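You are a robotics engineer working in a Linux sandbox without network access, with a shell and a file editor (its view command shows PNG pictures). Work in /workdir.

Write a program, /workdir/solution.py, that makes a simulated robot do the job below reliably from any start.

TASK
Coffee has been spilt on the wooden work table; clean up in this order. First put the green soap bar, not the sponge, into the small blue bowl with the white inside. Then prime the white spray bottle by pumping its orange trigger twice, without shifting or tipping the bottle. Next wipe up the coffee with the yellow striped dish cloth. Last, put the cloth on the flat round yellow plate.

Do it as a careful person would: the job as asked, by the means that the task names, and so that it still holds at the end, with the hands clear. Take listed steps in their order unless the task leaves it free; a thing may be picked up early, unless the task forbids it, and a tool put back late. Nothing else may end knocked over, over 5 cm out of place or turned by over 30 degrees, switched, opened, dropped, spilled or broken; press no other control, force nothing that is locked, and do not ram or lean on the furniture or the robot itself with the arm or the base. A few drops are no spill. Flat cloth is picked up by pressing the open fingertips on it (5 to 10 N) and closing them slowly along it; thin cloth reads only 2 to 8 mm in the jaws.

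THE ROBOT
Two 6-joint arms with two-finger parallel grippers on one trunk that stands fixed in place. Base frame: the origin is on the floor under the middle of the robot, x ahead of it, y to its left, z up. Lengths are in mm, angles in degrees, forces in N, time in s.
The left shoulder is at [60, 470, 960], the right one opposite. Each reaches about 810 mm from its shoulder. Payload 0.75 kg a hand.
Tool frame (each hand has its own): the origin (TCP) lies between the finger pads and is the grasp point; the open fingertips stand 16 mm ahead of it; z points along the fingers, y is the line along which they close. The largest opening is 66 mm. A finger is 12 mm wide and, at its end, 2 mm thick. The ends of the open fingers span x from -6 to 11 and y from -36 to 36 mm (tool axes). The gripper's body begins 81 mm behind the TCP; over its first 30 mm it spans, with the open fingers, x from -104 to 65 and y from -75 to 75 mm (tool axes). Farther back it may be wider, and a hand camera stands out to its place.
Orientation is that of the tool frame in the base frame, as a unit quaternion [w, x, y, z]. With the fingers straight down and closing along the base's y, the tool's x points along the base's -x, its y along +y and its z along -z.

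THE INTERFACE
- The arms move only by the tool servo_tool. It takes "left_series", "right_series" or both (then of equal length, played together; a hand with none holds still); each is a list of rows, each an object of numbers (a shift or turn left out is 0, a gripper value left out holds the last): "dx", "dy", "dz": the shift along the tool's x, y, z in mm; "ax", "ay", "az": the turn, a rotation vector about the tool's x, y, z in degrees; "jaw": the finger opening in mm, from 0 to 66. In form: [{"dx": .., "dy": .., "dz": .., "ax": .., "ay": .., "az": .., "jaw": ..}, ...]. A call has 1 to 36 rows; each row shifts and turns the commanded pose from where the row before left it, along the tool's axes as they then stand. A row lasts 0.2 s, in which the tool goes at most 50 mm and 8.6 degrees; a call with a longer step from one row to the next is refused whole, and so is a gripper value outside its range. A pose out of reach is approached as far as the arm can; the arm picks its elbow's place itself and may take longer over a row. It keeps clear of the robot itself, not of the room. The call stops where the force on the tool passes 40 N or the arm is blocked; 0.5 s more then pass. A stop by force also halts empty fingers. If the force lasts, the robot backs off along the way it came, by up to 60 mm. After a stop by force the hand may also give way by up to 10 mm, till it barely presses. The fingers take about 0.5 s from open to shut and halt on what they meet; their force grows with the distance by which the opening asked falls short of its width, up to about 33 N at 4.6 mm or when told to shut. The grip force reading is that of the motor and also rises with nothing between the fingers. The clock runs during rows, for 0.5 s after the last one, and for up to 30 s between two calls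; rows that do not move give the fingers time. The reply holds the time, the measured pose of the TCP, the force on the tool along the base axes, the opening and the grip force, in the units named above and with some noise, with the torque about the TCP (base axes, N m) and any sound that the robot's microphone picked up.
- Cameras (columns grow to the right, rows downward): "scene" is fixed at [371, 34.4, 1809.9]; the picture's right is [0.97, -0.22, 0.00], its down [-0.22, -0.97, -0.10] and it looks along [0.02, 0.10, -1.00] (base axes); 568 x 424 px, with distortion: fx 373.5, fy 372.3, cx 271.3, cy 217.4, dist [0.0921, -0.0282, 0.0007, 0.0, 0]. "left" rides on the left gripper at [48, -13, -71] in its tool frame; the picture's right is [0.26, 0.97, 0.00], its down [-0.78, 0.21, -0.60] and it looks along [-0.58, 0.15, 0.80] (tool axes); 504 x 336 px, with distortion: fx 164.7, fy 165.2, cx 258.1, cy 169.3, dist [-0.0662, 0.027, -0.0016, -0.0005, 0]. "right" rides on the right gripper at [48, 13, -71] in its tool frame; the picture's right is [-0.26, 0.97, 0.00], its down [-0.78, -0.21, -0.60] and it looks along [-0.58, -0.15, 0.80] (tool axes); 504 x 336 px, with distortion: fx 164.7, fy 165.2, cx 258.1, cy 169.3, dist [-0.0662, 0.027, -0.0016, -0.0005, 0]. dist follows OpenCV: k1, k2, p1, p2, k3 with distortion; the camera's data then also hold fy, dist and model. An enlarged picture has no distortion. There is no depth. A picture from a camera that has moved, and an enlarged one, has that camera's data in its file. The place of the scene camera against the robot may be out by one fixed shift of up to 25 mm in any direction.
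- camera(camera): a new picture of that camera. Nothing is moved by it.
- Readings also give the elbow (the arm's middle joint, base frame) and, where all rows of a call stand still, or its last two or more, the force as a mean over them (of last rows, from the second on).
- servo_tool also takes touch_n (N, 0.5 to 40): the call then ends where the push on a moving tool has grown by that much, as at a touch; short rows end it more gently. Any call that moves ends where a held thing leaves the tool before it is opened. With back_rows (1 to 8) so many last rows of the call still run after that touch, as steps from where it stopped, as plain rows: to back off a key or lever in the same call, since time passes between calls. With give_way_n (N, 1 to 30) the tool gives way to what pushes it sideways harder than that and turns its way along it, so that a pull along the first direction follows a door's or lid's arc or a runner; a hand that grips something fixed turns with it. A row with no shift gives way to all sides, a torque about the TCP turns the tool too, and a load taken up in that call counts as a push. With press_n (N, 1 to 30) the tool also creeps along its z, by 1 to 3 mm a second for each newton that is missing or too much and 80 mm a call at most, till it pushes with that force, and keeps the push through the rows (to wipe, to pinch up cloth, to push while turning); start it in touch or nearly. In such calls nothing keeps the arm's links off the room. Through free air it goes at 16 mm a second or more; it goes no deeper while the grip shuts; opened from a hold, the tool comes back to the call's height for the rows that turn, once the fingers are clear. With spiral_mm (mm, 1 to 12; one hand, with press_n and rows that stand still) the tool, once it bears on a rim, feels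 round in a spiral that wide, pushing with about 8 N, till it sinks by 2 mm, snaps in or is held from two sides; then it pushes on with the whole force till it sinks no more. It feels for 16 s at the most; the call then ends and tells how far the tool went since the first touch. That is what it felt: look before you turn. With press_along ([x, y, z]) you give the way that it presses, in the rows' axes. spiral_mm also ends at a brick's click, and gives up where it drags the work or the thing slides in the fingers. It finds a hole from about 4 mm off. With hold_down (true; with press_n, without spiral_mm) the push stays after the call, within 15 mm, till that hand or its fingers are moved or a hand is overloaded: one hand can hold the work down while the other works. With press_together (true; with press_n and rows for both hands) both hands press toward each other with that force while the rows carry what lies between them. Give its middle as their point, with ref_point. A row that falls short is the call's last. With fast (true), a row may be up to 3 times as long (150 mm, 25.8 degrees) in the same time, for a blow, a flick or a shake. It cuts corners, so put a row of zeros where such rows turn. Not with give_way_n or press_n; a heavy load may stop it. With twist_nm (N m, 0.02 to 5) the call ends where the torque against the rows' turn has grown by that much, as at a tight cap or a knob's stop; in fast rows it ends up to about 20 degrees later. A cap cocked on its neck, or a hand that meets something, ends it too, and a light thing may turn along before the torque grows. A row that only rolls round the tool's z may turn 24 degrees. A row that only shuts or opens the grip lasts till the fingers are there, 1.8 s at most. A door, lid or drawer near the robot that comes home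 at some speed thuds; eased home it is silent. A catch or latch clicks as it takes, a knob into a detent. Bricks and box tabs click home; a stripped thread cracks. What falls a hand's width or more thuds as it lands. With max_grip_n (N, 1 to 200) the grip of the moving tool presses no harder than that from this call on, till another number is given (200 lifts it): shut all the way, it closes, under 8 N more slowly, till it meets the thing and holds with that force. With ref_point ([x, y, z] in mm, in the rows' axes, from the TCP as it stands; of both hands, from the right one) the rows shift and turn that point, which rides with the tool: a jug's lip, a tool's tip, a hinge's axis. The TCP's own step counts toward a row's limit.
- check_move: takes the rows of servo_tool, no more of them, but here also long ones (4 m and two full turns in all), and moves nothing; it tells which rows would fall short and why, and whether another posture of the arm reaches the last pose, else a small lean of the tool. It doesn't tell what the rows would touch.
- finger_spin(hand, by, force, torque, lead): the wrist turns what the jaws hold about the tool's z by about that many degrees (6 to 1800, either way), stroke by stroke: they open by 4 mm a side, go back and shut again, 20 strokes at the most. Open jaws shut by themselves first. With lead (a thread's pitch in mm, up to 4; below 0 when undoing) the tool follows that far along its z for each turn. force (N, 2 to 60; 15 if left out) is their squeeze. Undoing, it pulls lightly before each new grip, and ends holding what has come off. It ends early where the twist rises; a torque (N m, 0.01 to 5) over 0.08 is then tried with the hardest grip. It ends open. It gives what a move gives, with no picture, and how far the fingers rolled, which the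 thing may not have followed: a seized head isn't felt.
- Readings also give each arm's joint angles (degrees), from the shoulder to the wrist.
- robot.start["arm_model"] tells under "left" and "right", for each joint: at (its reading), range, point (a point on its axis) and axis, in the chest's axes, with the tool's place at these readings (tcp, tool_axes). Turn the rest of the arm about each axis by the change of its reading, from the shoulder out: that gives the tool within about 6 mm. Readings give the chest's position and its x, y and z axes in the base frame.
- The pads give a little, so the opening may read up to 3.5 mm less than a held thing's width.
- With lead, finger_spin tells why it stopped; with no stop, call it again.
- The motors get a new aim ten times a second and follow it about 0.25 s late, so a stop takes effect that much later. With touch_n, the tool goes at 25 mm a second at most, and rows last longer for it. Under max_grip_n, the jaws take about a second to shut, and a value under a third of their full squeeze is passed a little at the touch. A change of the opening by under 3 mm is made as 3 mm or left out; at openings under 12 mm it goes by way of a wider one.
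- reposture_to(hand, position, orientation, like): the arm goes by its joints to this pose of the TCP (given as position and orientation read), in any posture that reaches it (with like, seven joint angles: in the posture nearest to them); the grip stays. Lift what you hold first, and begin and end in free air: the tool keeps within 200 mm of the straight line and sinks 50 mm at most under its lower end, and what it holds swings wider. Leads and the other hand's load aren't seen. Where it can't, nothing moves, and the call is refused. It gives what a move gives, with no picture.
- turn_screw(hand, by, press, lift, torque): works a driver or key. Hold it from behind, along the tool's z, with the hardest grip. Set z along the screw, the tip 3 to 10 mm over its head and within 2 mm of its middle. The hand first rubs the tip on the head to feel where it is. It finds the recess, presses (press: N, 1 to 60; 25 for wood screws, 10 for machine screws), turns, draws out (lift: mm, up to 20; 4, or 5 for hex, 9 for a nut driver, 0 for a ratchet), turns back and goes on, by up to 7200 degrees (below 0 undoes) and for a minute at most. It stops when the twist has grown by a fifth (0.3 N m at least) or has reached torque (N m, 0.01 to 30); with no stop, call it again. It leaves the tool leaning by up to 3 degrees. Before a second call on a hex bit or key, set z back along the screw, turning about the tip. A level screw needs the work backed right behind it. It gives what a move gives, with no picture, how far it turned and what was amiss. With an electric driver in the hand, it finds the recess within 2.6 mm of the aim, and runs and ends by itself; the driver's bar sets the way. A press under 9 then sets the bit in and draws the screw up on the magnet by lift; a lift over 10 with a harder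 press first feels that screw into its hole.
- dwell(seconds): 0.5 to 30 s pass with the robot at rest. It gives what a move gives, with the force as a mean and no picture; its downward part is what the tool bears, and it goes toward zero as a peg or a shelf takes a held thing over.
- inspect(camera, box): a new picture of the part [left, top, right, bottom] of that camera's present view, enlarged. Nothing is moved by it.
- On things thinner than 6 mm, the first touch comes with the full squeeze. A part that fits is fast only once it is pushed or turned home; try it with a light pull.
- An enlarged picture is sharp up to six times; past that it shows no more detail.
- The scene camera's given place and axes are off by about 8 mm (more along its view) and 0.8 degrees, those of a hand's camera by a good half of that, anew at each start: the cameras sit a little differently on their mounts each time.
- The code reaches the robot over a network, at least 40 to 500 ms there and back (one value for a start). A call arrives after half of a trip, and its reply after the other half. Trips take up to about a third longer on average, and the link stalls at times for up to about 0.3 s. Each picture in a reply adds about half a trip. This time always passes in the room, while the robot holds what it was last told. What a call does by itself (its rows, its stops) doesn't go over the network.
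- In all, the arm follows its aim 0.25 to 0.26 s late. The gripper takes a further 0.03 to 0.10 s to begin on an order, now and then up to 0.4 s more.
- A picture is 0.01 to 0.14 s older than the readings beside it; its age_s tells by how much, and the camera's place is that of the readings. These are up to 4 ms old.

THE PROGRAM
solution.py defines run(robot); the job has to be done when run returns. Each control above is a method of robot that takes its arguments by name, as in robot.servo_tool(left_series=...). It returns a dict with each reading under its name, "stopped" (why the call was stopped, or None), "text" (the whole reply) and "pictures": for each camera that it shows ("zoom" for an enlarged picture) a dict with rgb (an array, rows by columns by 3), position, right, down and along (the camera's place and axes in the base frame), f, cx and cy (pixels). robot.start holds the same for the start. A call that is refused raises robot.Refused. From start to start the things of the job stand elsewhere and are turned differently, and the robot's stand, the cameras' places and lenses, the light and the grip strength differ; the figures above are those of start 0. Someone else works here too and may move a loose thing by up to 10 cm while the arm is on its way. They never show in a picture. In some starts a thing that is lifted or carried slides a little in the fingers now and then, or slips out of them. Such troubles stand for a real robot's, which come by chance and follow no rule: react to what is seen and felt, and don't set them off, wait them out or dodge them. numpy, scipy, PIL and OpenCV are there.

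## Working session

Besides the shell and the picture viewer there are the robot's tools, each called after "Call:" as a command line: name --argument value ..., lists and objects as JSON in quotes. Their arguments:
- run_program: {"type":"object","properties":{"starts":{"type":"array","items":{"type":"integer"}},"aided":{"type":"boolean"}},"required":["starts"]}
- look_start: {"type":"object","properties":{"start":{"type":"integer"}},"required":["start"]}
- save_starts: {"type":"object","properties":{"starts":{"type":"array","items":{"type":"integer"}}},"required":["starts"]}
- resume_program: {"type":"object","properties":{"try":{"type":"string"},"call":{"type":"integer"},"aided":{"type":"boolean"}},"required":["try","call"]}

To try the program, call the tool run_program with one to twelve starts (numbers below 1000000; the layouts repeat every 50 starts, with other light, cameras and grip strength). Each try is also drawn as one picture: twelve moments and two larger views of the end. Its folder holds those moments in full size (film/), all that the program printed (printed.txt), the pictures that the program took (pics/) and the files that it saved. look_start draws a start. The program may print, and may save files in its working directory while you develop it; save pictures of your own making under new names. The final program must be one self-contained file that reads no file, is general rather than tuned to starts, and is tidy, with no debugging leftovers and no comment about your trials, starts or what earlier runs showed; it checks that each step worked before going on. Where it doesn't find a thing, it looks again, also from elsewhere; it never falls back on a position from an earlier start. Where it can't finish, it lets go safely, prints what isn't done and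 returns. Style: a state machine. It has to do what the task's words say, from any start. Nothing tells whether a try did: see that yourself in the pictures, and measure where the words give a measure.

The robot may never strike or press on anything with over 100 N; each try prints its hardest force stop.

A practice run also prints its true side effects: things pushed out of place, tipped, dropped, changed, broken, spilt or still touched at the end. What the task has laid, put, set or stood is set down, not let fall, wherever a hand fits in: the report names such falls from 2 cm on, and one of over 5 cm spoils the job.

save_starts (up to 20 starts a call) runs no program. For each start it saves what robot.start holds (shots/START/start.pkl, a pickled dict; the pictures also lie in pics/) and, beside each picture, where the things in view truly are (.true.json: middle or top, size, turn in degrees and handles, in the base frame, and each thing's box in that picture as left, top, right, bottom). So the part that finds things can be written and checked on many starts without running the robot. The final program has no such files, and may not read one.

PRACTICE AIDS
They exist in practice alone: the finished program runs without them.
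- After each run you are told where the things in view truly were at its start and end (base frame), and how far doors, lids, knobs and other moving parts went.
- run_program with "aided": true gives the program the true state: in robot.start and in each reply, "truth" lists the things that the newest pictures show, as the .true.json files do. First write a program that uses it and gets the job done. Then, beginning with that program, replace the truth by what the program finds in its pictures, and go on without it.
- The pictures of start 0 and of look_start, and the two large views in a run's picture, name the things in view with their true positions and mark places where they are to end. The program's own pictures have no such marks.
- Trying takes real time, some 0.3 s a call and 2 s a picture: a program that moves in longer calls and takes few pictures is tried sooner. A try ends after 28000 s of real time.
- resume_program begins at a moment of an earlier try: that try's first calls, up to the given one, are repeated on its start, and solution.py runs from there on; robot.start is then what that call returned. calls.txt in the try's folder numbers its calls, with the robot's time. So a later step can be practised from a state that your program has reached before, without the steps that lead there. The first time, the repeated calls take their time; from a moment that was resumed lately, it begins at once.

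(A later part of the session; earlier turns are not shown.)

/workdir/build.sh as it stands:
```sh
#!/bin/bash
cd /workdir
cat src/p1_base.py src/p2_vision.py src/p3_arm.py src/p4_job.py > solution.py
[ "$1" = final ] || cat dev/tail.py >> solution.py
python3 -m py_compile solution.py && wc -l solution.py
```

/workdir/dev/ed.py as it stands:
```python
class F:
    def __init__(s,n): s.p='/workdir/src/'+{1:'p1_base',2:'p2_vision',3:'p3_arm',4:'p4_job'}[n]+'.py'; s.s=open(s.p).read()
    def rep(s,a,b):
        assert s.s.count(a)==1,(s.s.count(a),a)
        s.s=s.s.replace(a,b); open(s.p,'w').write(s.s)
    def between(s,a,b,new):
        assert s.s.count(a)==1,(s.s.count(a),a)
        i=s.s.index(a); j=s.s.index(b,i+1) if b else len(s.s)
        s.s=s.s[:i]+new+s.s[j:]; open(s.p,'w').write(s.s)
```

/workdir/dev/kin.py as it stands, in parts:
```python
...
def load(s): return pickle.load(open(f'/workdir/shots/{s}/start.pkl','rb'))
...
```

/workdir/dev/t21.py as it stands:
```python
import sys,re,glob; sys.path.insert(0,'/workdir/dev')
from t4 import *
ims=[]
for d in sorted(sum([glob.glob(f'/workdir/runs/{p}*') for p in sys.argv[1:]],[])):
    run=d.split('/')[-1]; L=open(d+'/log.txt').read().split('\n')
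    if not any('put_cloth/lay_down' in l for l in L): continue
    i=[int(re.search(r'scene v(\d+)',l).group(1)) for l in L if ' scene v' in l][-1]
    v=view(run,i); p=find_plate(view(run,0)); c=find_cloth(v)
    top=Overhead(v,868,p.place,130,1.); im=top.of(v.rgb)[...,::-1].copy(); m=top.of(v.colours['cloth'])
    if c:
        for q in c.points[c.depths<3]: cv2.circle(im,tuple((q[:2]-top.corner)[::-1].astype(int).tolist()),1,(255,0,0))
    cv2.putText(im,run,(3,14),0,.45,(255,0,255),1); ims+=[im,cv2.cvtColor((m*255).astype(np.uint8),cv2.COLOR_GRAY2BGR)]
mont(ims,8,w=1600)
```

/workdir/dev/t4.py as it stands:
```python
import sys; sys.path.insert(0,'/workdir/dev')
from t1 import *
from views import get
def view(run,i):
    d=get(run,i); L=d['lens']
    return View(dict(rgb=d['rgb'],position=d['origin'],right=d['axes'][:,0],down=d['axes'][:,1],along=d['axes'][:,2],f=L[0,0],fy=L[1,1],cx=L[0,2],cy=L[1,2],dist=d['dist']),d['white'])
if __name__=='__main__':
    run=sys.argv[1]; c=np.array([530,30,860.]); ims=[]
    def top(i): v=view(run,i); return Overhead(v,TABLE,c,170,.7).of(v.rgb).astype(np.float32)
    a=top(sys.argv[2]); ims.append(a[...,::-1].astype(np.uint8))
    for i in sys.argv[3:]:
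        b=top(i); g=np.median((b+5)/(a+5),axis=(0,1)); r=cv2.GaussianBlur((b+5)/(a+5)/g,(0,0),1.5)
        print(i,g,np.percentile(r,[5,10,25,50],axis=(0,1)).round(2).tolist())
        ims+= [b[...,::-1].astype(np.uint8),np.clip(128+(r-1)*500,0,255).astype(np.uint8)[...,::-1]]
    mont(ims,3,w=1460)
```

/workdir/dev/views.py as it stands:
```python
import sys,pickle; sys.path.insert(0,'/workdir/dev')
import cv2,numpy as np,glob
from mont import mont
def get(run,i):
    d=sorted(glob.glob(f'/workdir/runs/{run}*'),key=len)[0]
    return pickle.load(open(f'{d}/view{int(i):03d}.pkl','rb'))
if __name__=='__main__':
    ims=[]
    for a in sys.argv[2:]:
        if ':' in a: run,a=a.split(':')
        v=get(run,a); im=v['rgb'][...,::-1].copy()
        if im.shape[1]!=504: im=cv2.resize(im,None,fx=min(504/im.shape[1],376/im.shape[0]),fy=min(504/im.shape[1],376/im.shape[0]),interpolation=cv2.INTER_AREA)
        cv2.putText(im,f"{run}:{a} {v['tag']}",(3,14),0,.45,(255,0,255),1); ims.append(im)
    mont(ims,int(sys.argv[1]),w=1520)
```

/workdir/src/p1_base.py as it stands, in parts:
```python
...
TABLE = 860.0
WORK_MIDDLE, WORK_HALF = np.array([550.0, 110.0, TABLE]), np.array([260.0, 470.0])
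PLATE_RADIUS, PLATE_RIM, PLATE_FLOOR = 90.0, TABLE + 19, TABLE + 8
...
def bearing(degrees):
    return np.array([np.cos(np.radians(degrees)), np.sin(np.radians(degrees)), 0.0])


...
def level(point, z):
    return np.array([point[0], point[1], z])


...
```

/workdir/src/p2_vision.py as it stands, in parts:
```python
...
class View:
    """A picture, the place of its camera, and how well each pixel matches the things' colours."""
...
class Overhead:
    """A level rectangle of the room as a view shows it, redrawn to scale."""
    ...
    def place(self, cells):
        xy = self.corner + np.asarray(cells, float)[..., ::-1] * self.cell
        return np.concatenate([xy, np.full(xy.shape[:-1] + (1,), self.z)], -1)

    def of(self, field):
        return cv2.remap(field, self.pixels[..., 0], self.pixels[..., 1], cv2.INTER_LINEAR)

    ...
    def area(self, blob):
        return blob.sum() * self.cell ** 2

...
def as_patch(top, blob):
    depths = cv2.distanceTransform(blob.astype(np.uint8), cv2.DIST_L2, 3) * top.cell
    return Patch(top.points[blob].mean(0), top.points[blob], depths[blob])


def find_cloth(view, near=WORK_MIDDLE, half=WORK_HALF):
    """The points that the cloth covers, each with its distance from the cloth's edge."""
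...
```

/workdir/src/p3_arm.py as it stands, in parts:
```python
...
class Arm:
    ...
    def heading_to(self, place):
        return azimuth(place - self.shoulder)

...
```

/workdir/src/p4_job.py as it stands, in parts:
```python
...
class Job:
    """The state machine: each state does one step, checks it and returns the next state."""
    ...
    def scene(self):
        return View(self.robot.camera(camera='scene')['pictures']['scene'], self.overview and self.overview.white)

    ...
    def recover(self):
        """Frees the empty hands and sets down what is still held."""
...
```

View /workdir/dev/v.png

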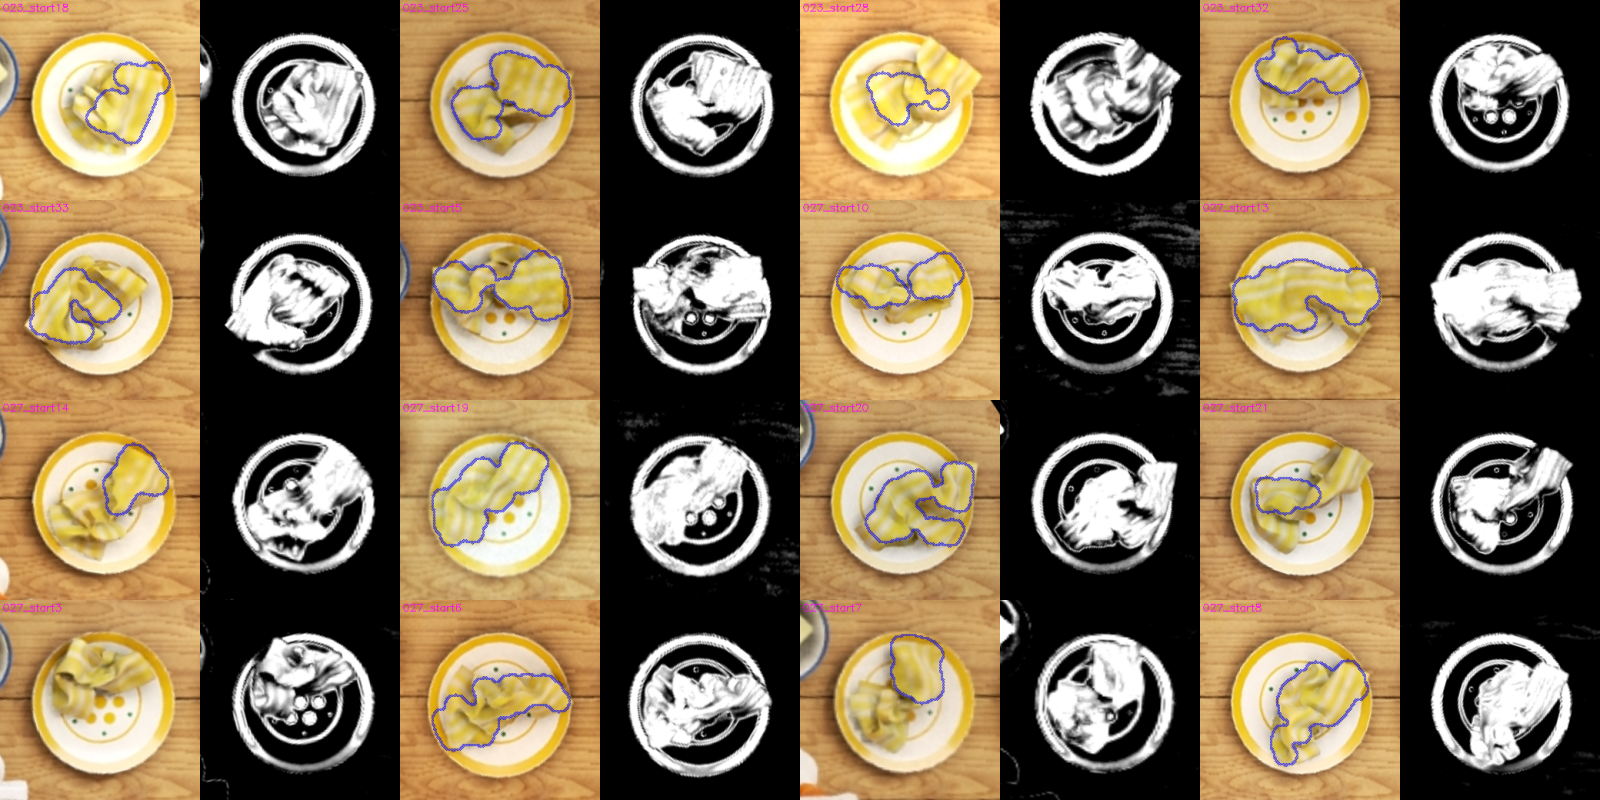

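```bash
cd /workdir && python3 - <<'E'
import sys; sys.path.insert(0,'dev')
from ed import F
f=F(2)
f.between("def find_cloth(","def find_spill",'''def find_cloth(view):
    """The points that the cloth covers, each with its distance from the cloth's edge."""
    top = Overhead(view, TABLE + 8, WORK_MIDDLE, WORK_HALF, 2.0)
    yellow = top.of(view.colours['yellow']) > 0.5
    smooth = cv2.GaussianBlur(top.of(view.colours['cloth']), (0, 0), 2.5)  # bridges the dark folds
    blobs = [blob for blob in top.blobs(smooth > 0.48, 5, 30)
             if top.area(blob) > 2500 and top.area(blob & yellow) > 0.3 * top.area(blob)]
    return as_patch(top, max(blobs, key=top.area)) if blobs else None


''')
E
grep -n "find_cloth(" src/*.py; python3 dev/t21.py 023 027; cp dev/v.png dev/v2.png; cat > dev/t22.py <<'E'
import sys; sys.path.insert(0,'/workdir/dev')
from t4 import *
out=[]
for s in range(40):
    d=load(s); v=View(d['pictures']['scene']); c=find_cloth(v)
    tr=json.load(open(glob.glob(f'/workdir/shots/{s}/pics/*scene.true.json')[0]))
    tr=tr if isinstance(tr,list) else tr.get('things',tr)
    t=[x for x in tr if x['name']=='dish cloth']
    out.append(f"{s}:{None if c is None else (len(c.points),(c.place[:2]-t[0]['centre'][:2]).round().astype(int).tolist() if t else '?')}")
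print(' '.join(out))
E
python3 dev/t22.py
```

```text
src/p2_vision.py:291:def find_cloth(view):
0:(5855, [11, 0]) 1:(5751, [5, -14]) 2:(3468, [52, 5]) 3:(5927, [-13, 7]) 4:(5904, [24, 8]) 5:(5043, [0, 16]) 6:(5878, [34, -7]) 7:(5855, [-5, -18]) 8:(4600, [21, -24]) 9:(5819, [-5, -10]) 10:(5874, [-22, 2]) 11:(3829, [35, -1]) 12:(4540, [-8, -23]) 13:(4148, [23, 14]) 14:(5679, [11, 3]) 15:(4752, [-1, -1]) 16:(5738, [9, -16]) 17:(5538, [13, 19]) 18:(3228, [40, -20]) 19:(5935, [21, 12]) 20:(5764, [1, 14]) 21:(3384, [62, -4]) 22:(5000, [-11, -1]) 23:(5733, [15, 12]) 24:(5698, [-16, -3]) 25:(5701, [35, -1]) 26:(5040, [12, -6]) 27:(5010, [25, 9]) 28:(2459, [36, -10]) 29:(3743, [32, -1]) 30:(4462, [10, -6]) 31:(3928, [7, 22]) 32:(5617, [-3, -10]) 33:(5875, [0, -6]) 34:(5794, [5, 0]) 35:(5167, [-3, 5]) 36:(5948, [2, -15]) 37:(6026, [-28, -4]) 38:(5768, [-7, 10]) 39:(5781, [14, 0])
```

View /workdir/dev/v2.png

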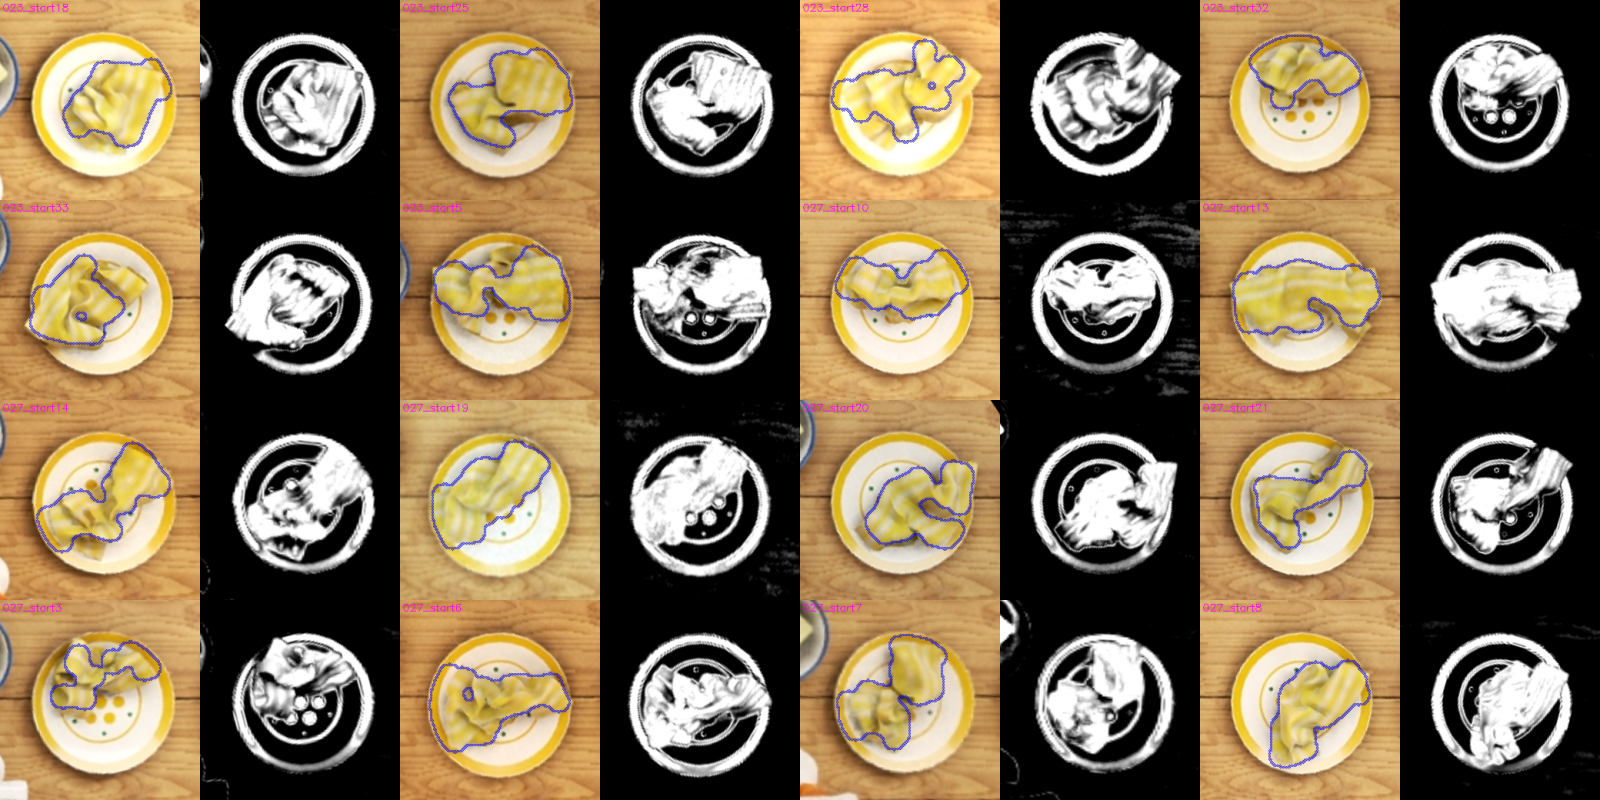

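```bash
cd /workdir && python3 - <<'E'
import sys; sys.path.insert(0,'dev')
from ed import F
f=F(1)
f.rep("MOST_TROUBLES = 10\n","MOST_TRIES = 8  # of any one step\n")
f=F(4)
f.rep("""        tip = level(self.things['plate'].place, PLATE_FLOOR + 10)
        radial = self.left.heading_to(tip)
""","""        radial = self.left.heading_to(self.things['plate'].place)
        tip = level(self.things['plate'].place + 7 * bearing(radial), PLATE_FLOOR + 10)
""")
f.between("\n\ndef run(robot):",None,'''
    def give_up(self):
        """Sets down what is held and gets the hands out of the way, as far as that can be done."""
        for _ in range(3):
            with contextlib.suppress(Trouble, self.robot.Refused):
                self.recover()
                return


def run(robot):
    job = Job(robot)
    state, tries = job.begin, Counter()
    while state:
        tries[state] += 1
        if tries[state] > MOST_TRIES * (3 if state == job.survey else 1):
            job.give_up()
            break
        try:
            state = state()
        except (Trouble, robot.Refused) as trouble:
            print(f'{state.__name__}: {trouble}')
            state = job.recover
    undone = [text for step, text in Job.STEPS.items() if step not in job.done]
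    print('Not done: ' + '; '.join(undone) if undone else 'All done.')
''')
E
awk 'length>118{print FILENAME": "FNR": "length}' src/*.py; ./build.sh
```

```text
src/p2_vision.py: 211: 120
1089 solution.py
```

Call:
run_program --starts '[2,16,13,20,72,73,74,76,77,79,80,81]' --aided true

```text
start 2: the program ran to its end; ended at 200 s after 129 calls; force stops 0; side effects: none; picture: runs/028_start2/film.png
truly, at the start (base frame, mm): olive oil soap bar middle [520.0, 320.0, 884.0], turned -90.0 degrees; grater bowl top [429.0, 152.0, 867.0], turned 0.0 degrees; spray bottle trigger middle [590.0, 81.0, 1085.0], turned to -0.0 degrees (shut 0.0, open 20.0); dish cloth middle [510.0, -167.0, 862.0], its own corners [[398.0, -117.0, 861.0], [399.0, -118.0, 863.0], [614.0, -113.0, 863.0], [616.0, -111.0, 861.0]], 54% lying open; side plate middle [520.0, 320.0, 869.0], turned -90.0 degrees; green olive middle [473.0, 750.0, 876.0], turned 32.0 degrees; green olive middle [493.0, 723.0, 876.0], turned -25.0 degrees; green olive middle [501.0, 763.0, 876.0], turned 83.0 degrees; green olive middle [514.0, 739.0, 876.0], turned -47.0 degrees; olive dish middle [510.0, 750.0, 875.0], turned 90.0 degrees; green olive middle [517.0, 786.0, 876.0], turned -61.0 degrees; small blue bowl middle [429.0, 152.0, 891.0], turned 0.0 degrees; green olive middle [540.0, 743.0, 876.0], turned 70.0 degrees; green olive middle [542.0, 770.0, 876.0], turned 102.0 degrees; almond middle [490.0, 593.0, 875.0], turned -145.0 degrees; almond middle [472.0, 562.0, 875.0], turned -21.0 degrees
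truly, at the end (base frame, mm): olive oil soap bar middle [429.0, 152.0, 915.0], turned -54.0 degrees; grater bowl top [429.0, 152.0, 867.0], turned 0.0 degrees; spray bottle trigger middle [588.0, 80.0, 1085.0], turned to -0.0 degrees (shut 0.0, open 20.0); dish cloth middle [528.0, 348.0, 882.0], its own corners [[516.0, 337.0, 869.0], [525.0, 325.0, 870.0], [459.0, 351.0, 876.0], [497.0, 372.0, 870.0]], 18% lying open; side plate middle [520.0, 320.0, 869.0], turned -90.0 degrees; small blue bowl middle [429.0, 152.0, 891.0], turned 0.0 degrees; tomato jar middle [486.0, -439.0, 902.0], turned -87.0 degrees; spray bottle middle [590.0, 116.0, 995.0], turned 87.0 degrees
truly, parts that move: spray bottle trigger turns from 0 (shut) to 20 (open) degrees: -0 at the start, -0 to 20 on the way, -0 at the end; work table right drawer slides from 0 (shut) to 340 (open) mm: 0 at the start, 0 to 0 on the way, 0 at the end; almond cracker lever turns from -75 (shut) to 3 (open) degrees: -75 at the start, -75 to -75 on the way, -75 at the end; citrus press ram slides from 0 (shut) to 75 (open) mm: -0 at the start, -0 to -0 on the way, -0 at the end; citrus press lever turns from 0 (shut) to 100 (open) degrees: -0 at the start, -0 to -0 on the way, -0 at the end
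All done.

start 16: the program ran to its end; ended at 235 s after 127 calls; force stops 0; side effects: none; picture: runs/028_start16/film.png
truly, at the start (base frame, mm): olive oil soap bar middle [470.0, 320.0, 884.0], turned -90.0 degrees; grater bowl top [397.0, 114.0, 867.0], turned -76.0 degrees; spray bottle trigger middle [540.0, 81.0, 1085.0], turned to -0.0 degrees (shut 0.0, open 20.0); dish cloth middle [460.0, -167.0, 862.0], its own corners [[348.0, -117.0, 861.0], [349.0, -118.0, 863.0], [564.0, -113.0, 863.0], [566.0, -111.0, 861.0]], 54% lying open; side plate middle [470.0, 320.0, 869.0], turned -90.0 degrees; small blue bowl middle [397.0, 114.0, 891.0], turned -76.0 degrees; spray bottle middle [540.0, 117.0, 995.0], turned 90.0 degrees; almond middle [447.0, 516.0, 875.0], turned 64.0 degrees; almond middle [415.0, 533.0, 875.0], turned 95.0 degrees; almond middle [480.0, 518.0, 875.0], turned 74.0 degrees; almond dish middle [460.0, 550.0, 877.0], turned 90.0 degrees; almond middle [422.0, 562.0, 875.0], turned -21.0 degrees; almond middle [459.0, 559.0, 875.0], turned -54.0 degrees; almond cracker lever middle [740.0, 292.0, 1104.0], turned to -75.0 degrees (shut -75.0, open 3.0); almond middle [492.0, 566.0, 875.0], turned 12.0 degrees; almond middle [440.0, 593.0, 875.0], turned -145.0 degrees
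truly, at the end (base frame, mm): olive oil soap bar middle [396.0, 114.0, 913.0], turned -62.0 degrees; spray bottle trigger middle [540.0, 83.0, 1085.0], turned to -0.0 degrees (shut 0.0, open 20.0); dish cloth middle [471.0, 313.0, 882.0], its own corners [[441.0, 280.0, 869.0], [453.0, 247.0, 878.0], [427.0, 358.0, 871.0], [453.0, 339.0, 869.0]], 23% lying open; side plate middle [470.0, 320.0, 869.0], turned -90.0 degrees; small blue bowl middle [397.0, 113.0, 891.0], turned -75.0 degrees; spray bottle middle [540.0, 120.0, 995.0], turned 91.0 degrees; almond dish middle [460.0, 550.0, 877.0], turned 90.0 degrees
truly, parts that move: spray bottle trigger turns from 0 (shut) to 20 (open) degrees: -0 at the start, -0 to 20 on the way, -0 at the end; almond cracker lever turns from -75 (shut) to 3 (open) degrees: -75 at the start, -75 to -75 on the way, -75 at the end; work table right drawer slides from 0 (shut) to 340 (open) mm: 0 at the start, 0 to 0 on the way, 0 at the end; citrus press ram slides from 0 (shut) to 75 (open) mm: -0 at the start, -0 to -0 on the way, -0 at the end; citrus press lever turns from 0 (shut) to 100 (open) degrees: -0 at the start, -0 to -0 on the way, -0 at the end
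All done.

start 13: the program ran to its end; ended at 258 s after 151 calls; force stops 0; side effects: none; picture: runs/028_start13/film.png
truly, at the start (base frame, mm): olive oil soap bar middle [470.0, 320.0, 884.0], turned -90.0 degrees; grater bowl top [416.0, 121.0, 867.0], turned 94.0 degrees; spray bottle trigger middle [540.0, 81.0, 1085.0], turned to -0.0 degrees (shut 0.0, open 20.0); dish cloth middle [460.0, -167.0, 862.0], its own corners [[348.0, -117.0, 861.0], [349.0, -118.0, 863.0], [564.0, -113.0, 863.0], [566.0, -111.0, 861.0]], 54% lying open; side plate middle [470.0, 320.0, 869.0], turned -90.0 degrees; small blue bowl middle [416.0, 121.0, 891.0], turned 94.0 degrees; spray bottle middle [540.0, 117.0, 995.0], turned 90.0 degrees; almond middle [447.0, 516.0, 875.0], turned 64.0 degrees; almond middle [415.0, 533.0, 875.0], turned 95.0 degrees; almond middle [480.0, 517.0, 875.0], turned 74.0 degrees; almond middle [422.0, 562.0, 875.0], turned -21.0 degrees; almond dish middle [460.0, 550.0, 877.0], turned 90.0 degrees; almond middle [459.0, 559.0, 875.0], turned -54.0 degrees; almond middle [492.0, 566.0, 875.0], turned 12.0 degrees; almond cracker lever middle [740.0, 292.0, 1104.0], turned to -75.0 degrees (shut -75.0, open 3.0); almond middle [440.0, 593.0, 875.0], turned -145.0 degrees
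truly, at the end (base frame, mm): olive oil soap bar middle [419.0, 122.0, 910.0], turned -59.0 degrees; spray bottle trigger middle [538.0, 78.0, 1085.0], turned to -0.0 degrees (shut 0.0, open 20.0); dish cloth middle [490.0, 330.0, 883.0], its own corners [[496.0, 280.0, 869.0], [562.0, 284.0, 885.0], [444.0, 345.0, 870.0], [439.0, 334.0, 869.0]], 25% lying open; side plate middle [470.0, 320.0, 869.0], turned -90.0 degrees; small blue bowl middle [419.0, 122.0, 891.0], turned 89.0 degrees; tomato jar middle [436.0, -439.0, 902.0], turned -87.0 degrees; spray bottle middle [540.0, 115.0, 995.0], turned 87.0 degrees; almond middle [447.0, 516.0, 875.0], turned 64.0 degrees; almond middle [480.0, 517.0, 875.0], turned 74.0 degrees
truly, parts that move: spray bottle trigger turns from 0 (shut) to 20 (open) degrees: -0 at the start, -0 to 20 on the way, -0 at the end; almond cracker lever turns from -75 (shut) to 3 (open) degrees: -75 at the start, -75 to -75 on the way, -75 at the end; work table right drawer slides from 0 (shut) to 340 (open) mm: 0 at the start, 0 to 0 on the way, 0 at the end; citrus press ram slides from 0 (shut) to 75 (open) mm: -0 at the start, -0 to -0 on the way, -0 at the end; citrus press lever turns from 0 (shut) to 100 (open) degrees: -0 at the start, -0 to -0 on the way, -0 at the end
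take_soap: stopped in row 5 (left hand): the held thing left the tool; the commanded pose is now the measured one
All done.

start 20: the program ran to its end; ended at 211 s after 138 calls; force stops 0; side effects: none; picture: runs/028_start20/film.png
truly, at the start (base frame, mm): olive oil soap bar middle [520.0, 320.0, 884.0], turned -90.0 degrees; grater bowl top [428.0, 145.0, 867.0], turned 85.0 degrees; spray bottle trigger middle [590.0, 81.0, 1085.0], turned to -0.0 degrees (shut 0.0, open 20.0); dish cloth middle [510.0, -167.0, 862.0], its own corners [[398.0, -117.0, 861.0], [399.0, -118.0, 863.0], [614.0, -113.0, 863.0], [616.0, -111.0, 861.0]], 54% lying open; side plate middle [520.0, 320.0, 869.0], turned -90.0 degrees; small blue bowl middle [428.0, 145.0, 891.0], turned 85.0 degrees; spray bottle middle [590.0, 117.0, 995.0], turned 90.0 degrees; almond middle [497.0, 516.0, 875.0], turned 64.0 degrees; almond middle [465.0, 533.0, 875.0], turned 95.0 degrees; almond middle [530.0, 517.0, 875.0], turned 74.0 degrees; almond middle [472.0, 562.0, 875.0], turned -21.0 degrees; almond dish middle [510.0, 550.0, 877.0], turned 90.0 degrees; work table right drawer middle [590.0, 95.0, 731.0], slid to 0.0 (shut 0.0, open 340.0); almond middle [542.0, 566.0, 875.0], turned 12.0 degrees; almond cracker lever middle [790.0, 292.0, 1104.0], turned to -75.0 degrees (shut -75.0, open 3.0); almond middle [490.0, 593.0, 875.0], turned -145.0 degrees
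truly, at the end (base frame, mm): olive oil soap bar middle [429.0, 143.0, 908.0], turned -55.0 degrees; grater bowl top [428.0, 143.0, 867.0], turned 88.0 degrees; spray bottle trigger middle [587.0, 82.0, 1085.0], turned to -0.0 degrees (shut 0.0, open 20.0); dish cloth middle [529.0, 322.0, 880.0], its own corners [[508.0, 297.0, 869.0], [515.0, 277.0, 869.0], [486.0, 364.0, 869.0], [490.0, 365.0, 869.0]], 24% lying open; side plate middle [520.0, 320.0, 869.0], turned -90.0 degrees; small blue bowl middle [428.0, 143.0, 891.0], turned 88.0 degrees; tomato jar middle [486.0, -439.0, 902.0], turned -87.0 degrees; spray bottle middle [589.0, 118.0, 995.0], turned 88.0 degrees
truly, parts that move: spray bottle trigger turns from 0 (shut) to 20 (open) degrees: -0 at the start, -0 to 20 on the way, -0 at the end; work table right drawer slides from 0 (shut) to 340 (open) mm: 0 at the start, 0 to 0 on the way, 0 at the end; almond cracker lever turns from -75 (shut) to 3 (open) degrees: -75 at the start, -75 to -75 on the way, -75 at the end; work table middle drawer slides from 0 (shut) to 340 (open) mm: 0 at the start, 0 to 0 on the way, 0 at the end; citrus press ram slides from 0 (shut) to 75 (open) mm: -0 at the start, -0 to -0 on the way, -0 at the end; citrus press lever turns from 0 (shut) to 100 (open) degrees: -0 at the start, -0 to -0 on the way, -0 at the end
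All done.

start 72: the program ran to its end; ended at 212 s after 132 calls; force stops 0; side effects: none; picture: runs/028_start72/film.png
truly, at the start (base frame, mm): olive oil soap bar middle [470.0, 370.0, 884.0], turned -90.0 degrees; grater bowl top [408.0, 204.0, 867.0], turned 89.0 degrees; spray bottle trigger middle [540.0, 131.0, 1085.0], turned to -0.0 degrees (shut 0.0, open 20.0); dish cloth middle [460.0, -117.0, 862.0], its own corners [[348.0, -67.0, 861.0], [349.0, -68.0, 863.0], [564.0, -63.0, 863.0], [566.0, -61.0, 861.0]], 54% lying open; side plate middle [470.0, 370.0, 869.0], turned -90.0 degrees; small blue bowl middle [408.0, 204.0, 891.0], turned 89.0 degrees; spray bottle middle [540.0, 167.0, 995.0], turned 90.0 degrees; almond middle [447.0, 566.0, 875.0], turned 64.0 degrees; almond middle [480.0, 568.0, 875.0], turned 74.0 degrees; almond middle [415.0, 583.0, 875.0], turned 95.0 degrees; almond cracker lever middle [740.0, 342.0, 1104.0], turned to -75.0 degrees (shut -75.0, open 3.0); almond dish middle [460.0, 600.0, 877.0], turned 90.0 degrees; almond middle [422.0, 612.0, 875.0], turned -21.0 degrees; almond middle [459.0, 609.0, 875.0], turned -54.0 degrees; almond middle [492.0, 616.0, 875.0], turned 12.0 degrees; almond middle [440.0, 643.0, 875.0], turned -145.0 degrees
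truly, at the end (base frame, mm): olive oil soap bar middle [407.0, 203.0, 907.0], turned -53.0 degrees; grater bowl top [407.0, 203.0, 867.0], turned 91.0 degrees; spray bottle trigger middle [539.0, 133.0, 1085.0], turned to -0.0 degrees (shut 0.0, open 20.0); dish cloth middle [464.0, 366.0, 882.0], its own corners [[427.0, 314.0, 874.0], [443.0, 305.0, 875.0], [435.0, 435.0, 875.0], [462.0, 425.0, 870.0]], 22% lying open; side plate middle [470.0, 370.0, 869.0], turned -90.0 degrees; small blue bowl middle [407.0, 203.0, 891.0], turned 91.0 degrees; tomato jar middle [436.0, -389.0, 902.0], turned -87.0 degrees; spray bottle middle [540.0, 170.0, 995.0], turned 89.0 degrees; tomato jar middle [435.0, -517.0, 902.0], turned -110.0 degrees; almond middle [415.0, 583.0, 875.0], turned 95.0 degrees; almond middle [447.0, 566.0, 875.0], turned 64.0 degrees
truly, parts that move: spray bottle trigger turns from 0 (shut) to 20 (open) degrees: -0 at the start, -0 to 20 on the way, -0 at the end; almond cracker lever turns from -75 (shut) to 3 (open) degrees: -75 at the start, -75 to -75 on the way, -75 at the end; work table right drawer slides from 0 (shut) to 340 (open) mm: 0 at the start, 0 to 0 on the way, 0 at the end; citrus press ram slides from 0 (shut) to 75 (open) mm: -0 at the start, -0 to -0 on the way, -0 at the end; clock pendulum turns from -14 (shut) to 14 (open) degrees: 0 at the start, 0 to 0 on the way, 0 at the end
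All done.

start 73: the program ran to its end; ended at 213 s after 136 calls; force stops 0; side effects: none; picture: runs/028_start73/film.png
truly, at the start (base frame, mm): olive oil soap bar middle [470.0, 320.0, 884.0], turned -90.0 degrees; grater bowl top [383.0, 116.0, 867.0], turned 75.0 degrees; spray bottle trigger middle [540.0, 81.0, 1085.0], turned to -0.0 degrees (shut 0.0, open 20.0); dish cloth middle [460.0, -167.0, 862.0], its own corners [[348.0, -117.0, 861.0], [349.0, -118.0, 863.0], [564.0, -113.0, 863.0], [566.0, -111.0, 861.0]], 54% lying open; side plate middle [470.0, 320.0, 869.0], turned -90.0 degrees; small blue bowl middle [383.0, 116.0, 891.0], turned 75.0 degrees; spray bottle middle [540.0, 117.0, 995.0], turned 90.0 degrees
truly, at the end (base frame, mm): olive oil soap bar middle [384.0, 115.0, 910.0], turned -65.0 degrees; spray bottle trigger middle [537.0, 76.0, 1085.0], turned to -0.0 degrees (shut 0.0, open 20.0); dish cloth middle [449.0, 304.0, 883.0], its own corners [[418.0, 296.0, 871.0], [435.0, 268.0, 871.0], [393.0, 303.0, 880.0], [419.0, 355.0, 873.0]], 24% lying open; side plate middle [470.0, 320.0, 869.0], turned -90.0 degrees; small blue bowl middle [383.0, 116.0, 891.0], turned 75.0 degrees; tomato jar middle [436.0, -439.0, 902.0], turned -87.0 degrees; spray bottle middle [538.0, 112.0, 995.0], turned 88.0 degrees; almond middle [415.0, 533.0, 875.0], turned 95.0 degrees; almond middle [447.0, 516.0, 875.0], turned 64.0 degrees; almond middle [422.0, 562.0, 875.0], turned -21.0 degrees; almond middle [480.0, 517.0, 875.0], turned 74.0 degrees
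truly, parts that move: spray bottle trigger turns from 0 (shut) to 20 (open) degrees: -0 at the start, -0 to 20 on the way, -0 at the end; work table right drawer slides from 0 (shut) to 340 (open) mm: 0 at the start, 0 to 0 on the way, 0 at the end; almond cracker lever turns from -75 (shut) to 3 (open) degrees: -75 at the start, -75 to -75 on the way, -75 at the end; citrus press ram slides from 0 (shut) to 75 (open) mm: -0 at the start, -0 to -0 on the way, -0 at the end
All done.

start 74: the program ran to its end; ended at 245 s after 131 calls; force stops 0; side effects: none; picture: runs/028_start74/film.png
truly, at the start (base frame, mm): olive oil soap bar middle [520.0, 320.0, 884.0], turned -90.0 degrees; grater bowl top [462.0, 145.0, 867.0], turned 95.0 degrees; spray bottle trigger middle [590.0, 81.0, 1085.0], turned to -0.0 degrees (shut 0.0, open 20.0); dish cloth middle [510.0, -167.0, 862.0], its own corners [[398.0, -117.0, 861.0], [399.0, -118.0, 863.0], [614.0, -113.0, 863.0], [616.0, -111.0, 861.0]], 54% lying open; side plate middle [520.0, 320.0, 869.0], turned -90.0 degrees; small blue bowl middle [462.0, 145.0, 891.0], turned 95.0 degrees; spray bottle middle [590.0, 117.0, 995.0], turned 90.0 degrees; almond middle [497.0, 516.0, 875.0], turned 64.0 degrees; almond middle [465.0, 533.0, 875.0], turned 95.0 degrees; almond middle [472.0, 562.0, 875.0], turned -21.0 degrees; almond dish middle [510.0, 550.0, 877.0], turned 90.0 degrees; almond middle [509.0, 559.0, 875.0], turned -54.0 degrees; almond middle [490.0, 593.0, 875.0], turned -145.0 degrees; almond cracker lever middle [790.0, 292.0, 1104.0], turned to -75.0 degrees (shut -75.0, open 3.0); work table right drawer middle [590.0, 95.0, 731.0], slid to 0.0 (shut 0.0, open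 340.0)
truly, at the end (base frame, mm): olive oil soap bar middle [469.0, 146.0, 908.0], turned -55.0 degrees; spray bottle trigger middle [588.0, 82.0, 1085.0], turned to -0.0 degrees (shut 0.0, open 20.0); dish cloth middle [523.0, 321.0, 883.0], its own corners [[491.0, 287.0, 869.0], [493.0, 253.0, 875.0], [463.0, 356.0, 876.0], [475.0, 370.0, 874.0]], 22% lying open; side plate middle [520.0, 320.0, 869.0], turned -90.0 degrees; small blue bowl middle [468.0, 145.0, 891.0], turned 88.0 degrees; spray bottle middle [590.0, 119.0, 995.0], turned 88.0 degrees; almond middle [465.0, 533.0, 875.0], turned 95.0 degrees; almond middle [497.0, 516.0, 875.0], turned 64.0 degrees
truly, parts that move: spray bottle trigger turns from 0 (shut) to 20 (open) degrees: -0 at the start, -0 to 20 on the way, -0 at the end; almond cracker lever turns from -75 (shut) to 3 (open) degrees: -75 at the start, -75 to -75 on the way, -75 at the end; work table right drawer slides from 0 (shut) to 340 (open) mm: 0 at the start, 0 to 0 on the way, 0 at the end; citrus press ram slides from 0 (shut) to 75 (open) mm: -0 at the start, -0 to -0 on the way, -0 at the end; citrus press lever turns from 0 (shut) to 100 (open) degrees: -0 at the start, -0 to -0 on the way, -0 at the end
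All done.

start 76: the program ran to its end; ended at 238 s after 131 calls; force stops 0; side effects: none; picture: runs/028_start76/film.png
truly, at the start (base frame, mm): olive oil soap bar middle [470.0, 320.0, 884.0], turned -90.0 degrees; grater bowl top [417.0, 149.0, 867.0], turned -7.0 degrees; spray bottle trigger middle [540.0, 81.0, 1085.0], turned to -0.0 degrees (shut 0.0, open 20.0); dish cloth middle [460.0, -167.0, 862.0], its own corners [[348.0, -117.0, 861.0], [349.0, -118.0, 863.0], [564.0, -113.0, 863.0], [566.0, -111.0, 861.0]], 54% lying open; side plate middle [470.0, 320.0, 869.0], turned -90.0 degrees; small blue bowl middle [417.0, 149.0, 891.0], turned -7.0 degrees; spray bottle middle [540.0, 117.0, 995.0], turned 90.0 degrees; almond middle [447.0, 516.0, 875.0], turned 64.0 degrees; almond middle [415.0, 533.0, 875.0], turned 95.0 degrees; almond middle [480.0, 517.0, 875.0], turned 74.0 degrees; almond middle [422.0, 562.0, 875.0], turned -21.0 degrees; almond dish middle [460.0, 550.0, 877.0], turned 90.0 degrees; almond middle [459.0, 559.0, 875.0], turned -54.0 degrees; almond cracker lever middle [740.0, 292.0, 1104.0], turned to -75.0 degrees (shut -75.0, open 3.0); almond middle [492.0, 566.0, 875.0], turned 12.0 degrees; work table right drawer middle [540.0, 95.0, 731.0], slid to 0.0 (shut 0.0, open 340.0)
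truly, at the end (base frame, mm): olive oil soap bar middle [417.0, 149.0, 914.0], turned -55.0 degrees; grater bowl top [417.0, 149.0, 867.0], turned -8.0 degrees; spray bottle trigger middle [542.0, 81.0, 1085.0], turned to -0.0 degrees (shut 0.0, open 20.0); dish cloth middle [495.0, 331.0, 883.0], its own corners [[437.0, 291.0, 869.0], [440.0, 288.0, 870.0], [452.0, 337.0, 869.0], [451.0, 344.0, 869.0]], 18% lying open; side plate middle [470.0, 320.0, 869.0], turned -90.0 degrees; small blue bowl middle [417.0, 149.0, 891.0], turned -8.0 degrees; spray bottle middle [540.0, 117.0, 995.0], turned 93.0 degrees; almond middle [415.0, 533.0, 875.0], turned 95.0 degrees; almond middle [447.0, 516.0, 875.0], turned 64.0 degrees; almond middle [422.0, 562.0, 875.0], turned -21.0 degrees
truly, parts that move: spray bottle trigger turns from 0 (shut) to 20 (open) degrees: -0 at the start, -0 to 20 on the way, -0 at the end; almond cracker lever turns from -75 (shut) to 3 (open) degrees: -75 at the start, -75 to -75 on the way, -75 at the end; work table right drawer slides from 0 (shut) to 340 (open) mm: 0 at the start, 0 to 0 on the way, 0 at the end; citrus press ram slides from 0 (shut) to 75 (open) mm: -0 at the start, -0 to -0 on the way, -0 at the end; citrus press lever turns from 0 (shut) to 100 (open) degrees: -0 at the start, -0 to -0 on the way, -0 at the end
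All done.

start 77: the program ran to its end; ended at 233 s after 127 calls; force stops 0; side effects: none; picture: runs/028_start77/film.png
truly, at the start (base frame, mm): olive oil soap bar middle [520.0, 320.0, 884.0], turned -90.0 degrees; grater bowl top [467.0, 136.0, 867.0], turned 76.0 degrees; spray bottle trigger middle [590.0, 81.0, 1085.0], turned to -0.0 degrees (shut 0.0, open 20.0); dish cloth middle [510.0, -167.0, 862.0], its own corners [[398.0, -117.0, 861.0], [399.0, -118.0, 863.0], [614.0, -113.0, 863.0], [616.0, -111.0, 861.0]], 54% lying open; side plate middle [520.0, 320.0, 869.0], turned -90.0 degrees; green olive middle [473.0, 750.0, 876.0], turned 32.0 degrees; green olive middle [493.0, 723.0, 876.0], turned -25.0 degrees; green olive middle [501.0, 763.0, 876.0], turned 83.0 degrees; green olive middle [514.0, 739.0, 876.0], turned -47.0 degrees; olive dish middle [510.0, 750.0, 875.0], turned 90.0 degrees; green olive middle [517.0, 786.0, 876.0], turned -61.0 degrees; green olive middle [540.0, 743.0, 876.0], turned 70.0 degrees; green olive middle [542.0, 770.0, 876.0], turned 102.0 degrees; bean beaker middle [490.0, 970.0, 903.0], turned 90.0 degrees; small blue bowl middle [467.0, 136.0, 891.0], turned 76.0 degrees; almond dish middle [510.0, 550.0, 877.0], turned 90.0 degrees
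truly, at the end (base frame, mm): olive oil soap bar middle [467.0, 134.0, 913.0], turned -53.0 degrees; spray bottle trigger middle [589.0, 78.0, 1085.0], turned to -0.0 degrees (shut 0.0, open 20.0); dish cloth middle [521.0, 310.0, 882.0], its own corners [[522.0, 318.0, 869.0], [513.0, 251.0, 877.0], [467.0, 290.0, 873.0], [510.0, 343.0, 869.0]], 24% lying open; side plate middle [520.0, 320.0, 869.0], turned -90.0 degrees; small blue bowl middle [468.0, 134.0, 891.0], turned 77.0 degrees
truly, parts that move: spray bottle trigger turns from 0 (shut) to 20 (open) degrees: -0 at the start, -0 to 20 on the way, -0 at the end; almond cracker lever turns from -75 (shut) to 3 (open) degrees: -75 at the start, -75 to -75 on the way, -75 at the end; work table right drawer slides from 0 (shut) to 340 (open) mm: 0 at the start, 0 to 0 on the way, 0 at the end; work table middle drawer slides from 0 (shut) to 340 (open) mm: 0 at the start, 0 to 0 on the way, 0 at the end; citrus press ram slides from 0 (shut) to 75 (open) mm: -0 at the start, -0 to -0 on the way, -0 at the end; citrus press lever turns from 0 (shut) to 100 (open) degrees: -0 at the start, -0 to -0 on the way, -0 at the end
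All done.

start 79: the program ran to its end; ended at 204 s after 133 calls; force stops 0; side effects: none; picture: runs/028_start79/film.png
truly, at the start (base frame, mm): olive oil soap bar middle [470.0, 320.0, 884.0], turned -90.0 degrees; grater bowl top [377.0, 119.0, 867.0], turned 95.0 degrees; spray bottle trigger middle [540.0, 81.0, 1085.0], turned to -0.0 degrees (shut 0.0, open 20.0); dish cloth middle [460.0, -167.0, 862.0], its own corners [[348.0, -117.0, 861.0], [349.0, -118.0, 863.0], [564.0, -113.0, 863.0], [566.0, -111.0, 861.0]], 54% lying open; side plate middle [470.0, 320.0, 869.0], turned -90.0 degrees; small blue bowl middle [377.0, 119.0, 891.0], turned 95.0 degrees; spray bottle middle [540.0, 117.0, 995.0], turned 90.0 degrees; almond middle [447.0, 516.0, 875.0], turned 64.0 degrees; almond middle [415.0, 533.0, 875.0], turned 95.0 degrees; almond middle [480.0, 517.0, 875.0], turned 74.0 degrees
truly, at the end (base frame, mm): olive oil soap bar middle [379.0, 114.0, 913.0], turned -64.0 degrees; spray bottle trigger middle [539.0, 79.0, 1085.0], turned to -0.0 degrees (shut 0.0, open 20.0); dish cloth middle [491.0, 324.0, 882.0], its own corners [[486.0, 279.0, 869.0], [503.0, 257.0, 881.0], [404.0, 300.0, 876.0], [443.0, 359.0, 870.0]], 25% lying open; side plate middle [470.0, 320.0, 869.0], turned -90.0 degrees; small blue bowl middle [379.0, 114.0, 891.0], turned 89.0 degrees; spray bottle middle [541.0, 115.0, 995.0], turned 88.0 degrees; almond middle [415.0, 533.0, 875.0], turned 95.0 degrees; almond middle [447.0, 516.0, 875.0], turned 64.0 degrees; almond middle [422.0, 562.0, 875.0], turned -21.0 degrees; almond middle [480.0, 517.0, 875.0], turned 74.0 degrees; almond dish middle [460.0, 550.0, 877.0], turned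 90.0 degrees
truly, parts that move: spray bottle trigger turns from 0 (shut) to 20 (open) degrees: -0 at the start, -0 to 20 on the way, -0 at the end; work table right drawer slides from 0 (shut) to 340 (open) mm: 0 at the start, 0 to 0 on the way, 0 at the end; almond cracker lever turns from -75 (shut) to 3 (open) degrees: -75 at the start, -75 to -75 on the way, -75 at the end; citrus press ram slides from 0 (shut) to 75 (open) mm: -0 at the start, -0 to -0 on the way, -0 at the end; citrus press lever turns from 0 (shut) to 100 (open) degrees: -0 at the start, -0 to -0 on the way, -0 at the end
All done.

start 80: the program ran to its end; ended at 203 s after 130 calls; force stops 0; side effects: none; picture: runs/028_start80/film.png
truly, at the start (base frame, mm): olive oil soap bar middle [520.0, 320.0, 884.0], turned -90.0 degrees; grater bowl top [460.0, 127.0, 867.0], turned 122.0 degrees; spray bottle trigger middle [590.0, 81.0, 1085.0], turned to -0.0 degrees (shut 0.0, open 20.0); dish cloth middle [510.0, -167.0, 862.0], its own corners [[398.0, -117.0, 861.0], [399.0, -118.0, 863.0], [614.0, -113.0, 863.0], [616.0, -111.0, 861.0]], 54% lying open; side plate middle [520.0, 320.0, 869.0], turned -90.0 degrees; small blue bowl middle [460.0, 127.0, 891.0], turned 122.0 degrees; spray bottle middle [590.0, 117.0, 995.0], turned 90.0 degrees; almond middle [497.0, 516.0, 875.0], turned 64.0 degrees; almond middle [465.0, 533.0, 875.0], turned 95.0 degrees; almond middle [530.0, 517.0, 875.0], turned 74.0 degrees; almond middle [472.0, 562.0, 875.0], turned -21.0 degrees; almond dish middle [510.0, 550.0, 877.0], turned 90.0 degrees; almond middle [509.0, 559.0, 875.0], turned -54.0 degrees; work table right drawer middle [590.0, 95.0, 731.0],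 slid to 0.0 (shut 0.0, open 340.0); almond middle [542.0, 566.0, 875.0], turned 12.0 degrees; almond cracker lever middle [790.0, 292.0, 1104.0], turned to -75.0 degrees (shut -75.0, open 3.0)
truly, at the end (base frame, mm): olive oil soap bar middle [463.0, 123.0, 908.0], turned -54.0 degrees; grater bowl top [462.0, 123.0, 867.0], turned 125.0 degrees; spray bottle trigger middle [589.0, 81.0, 1085.0], turned to -0.0 degrees (shut 0.0, open 20.0); dish cloth middle [529.0, 340.0, 886.0], its own corners [[523.0, 306.0, 869.0], [566.0, 265.0, 875.0], [440.0, 333.0, 879.0], [486.0, 351.0, 872.0]], 24% lying open; side plate middle [520.0, 320.0, 869.0], turned -90.0 degrees; small blue bowl middle [462.0, 123.0, 891.0], turned 125.0 degrees; spray bottle middle [590.0, 117.0, 995.0], turned 88.0 degrees; almond middle [465.0, 533.0, 875.0], turned 95.0 degrees
truly, parts that move: spray bottle trigger turns from 0 (shut) to 20 (open) degrees: -0 at the start, -0 to 20 on the way, -0 at the end; work table right drawer slides from 0 (shut) to 340 (open) mm: 0 at the start, 0 to 0 on the way, 0 at the end; almond cracker lever turns from -75 (shut) to 3 (open) degrees: -75 at the start, -75 to -75 on the way, -75 at the end; citrus press ram slides from 0 (shut) to 75 (open) mm: -0 at the start, -0 to -0 on the way, -0 at the end
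All done.

start 81: the program ran to its end; ended at 229 s after 131 calls; force stops 0; side effects: none; picture: runs/028_start81/film.png
truly, at the start (base frame, mm): olive oil soap bar middle [520.0, 320.0, 884.0], turned -90.0 degrees; grater bowl top [469.0, 142.0, 867.0], turned -7.0 degrees; spray bottle trigger middle [590.0, 81.0, 1085.0], turned to -0.0 degrees (shut 0.0, open 20.0); dish cloth middle [510.0, -167.0, 862.0], its own corners [[398.0, -117.0, 861.0], [399.0, -118.0, 863.0], [614.0, -113.0, 863.0], [616.0, -111.0, 861.0]], 54% lying open; side plate middle [520.0, 320.0, 869.0], turned -90.0 degrees; small blue bowl middle [469.0, 142.0, 891.0], turned -7.0 degrees; green olive middle [474.0, 750.0, 876.0], turned 32.0 degrees; green olive middle [493.0, 723.0, 876.0], turned -25.0 degrees; almond middle [472.0, 562.0, 875.0], turned -21.0 degrees; almond middle [490.0, 593.0, 875.0], turned -145.0 degrees; almond middle [465.0, 533.0, 875.0], turned 95.0 degrees; green olive middle [501.0, 763.0, 876.0], turned 83.0 degrees; spray bottle middle [590.0, 117.0, 995.0], turned 90.0 degrees; green olive middle [514.0, 739.0, 876.0], turned -47.0 degrees; olive dish middle [510.0, 750.0, 875.0], turned 90.0 degrees; almond middle [509.0, 559.0, 875.0], turned -54.0 degrees
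truly, at the end (base frame, mm): olive oil soap bar middle [469.0, 142.0, 913.0], turned -51.0 degrees; grater bowl top [469.0, 142.0, 867.0], turned -7.0 degrees; spray bottle trigger middle [589.0, 80.0, 1085.0], turned to -0.0 degrees (shut 0.0, open 20.0); dish cloth middle [501.0, 303.0, 883.0], its own corners [[472.0, 273.0, 875.0], [490.0, 272.0, 872.0], [480.0, 382.0, 875.0], [480.0, 370.0, 872.0]], 23% lying open; side plate middle [520.0, 320.0, 869.0], turned -90.0 degrees; small blue bowl middle [469.0, 142.0, 891.0], turned -7.0 degrees; tomato jar middle [486.0, -439.0, 902.0], turned -87.0 degrees
truly, parts that move: spray bottle trigger turns from 0 (shut) to 20 (open) degrees: -0 at the start, -0 to 20 on the way, -0 at the end; work table right drawer slides from 0 (shut) to 340 (open) mm: 0 at the start, 0 to 0 on the way, 0 at the end; almond cracker lever turns from -75 (shut) to 3 (open) degrees: -75 at the start, -75 to -75 on the way, -75 at the end; citrus press ram slides from 0 (shut) to 75 (open) mm: -0 at the start, -0 to -0 on the way, -0 at the end; citrus press lever turns from 0 (shut) to 100 (open) degrees: -0 at the start, -0 to -0 on the way, -0 at the end; clock pendulum turns from -14 (shut) to 14 (open) degrees: 0 at the start, 0 to 0 on the way, 0 at the end
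All done.
```

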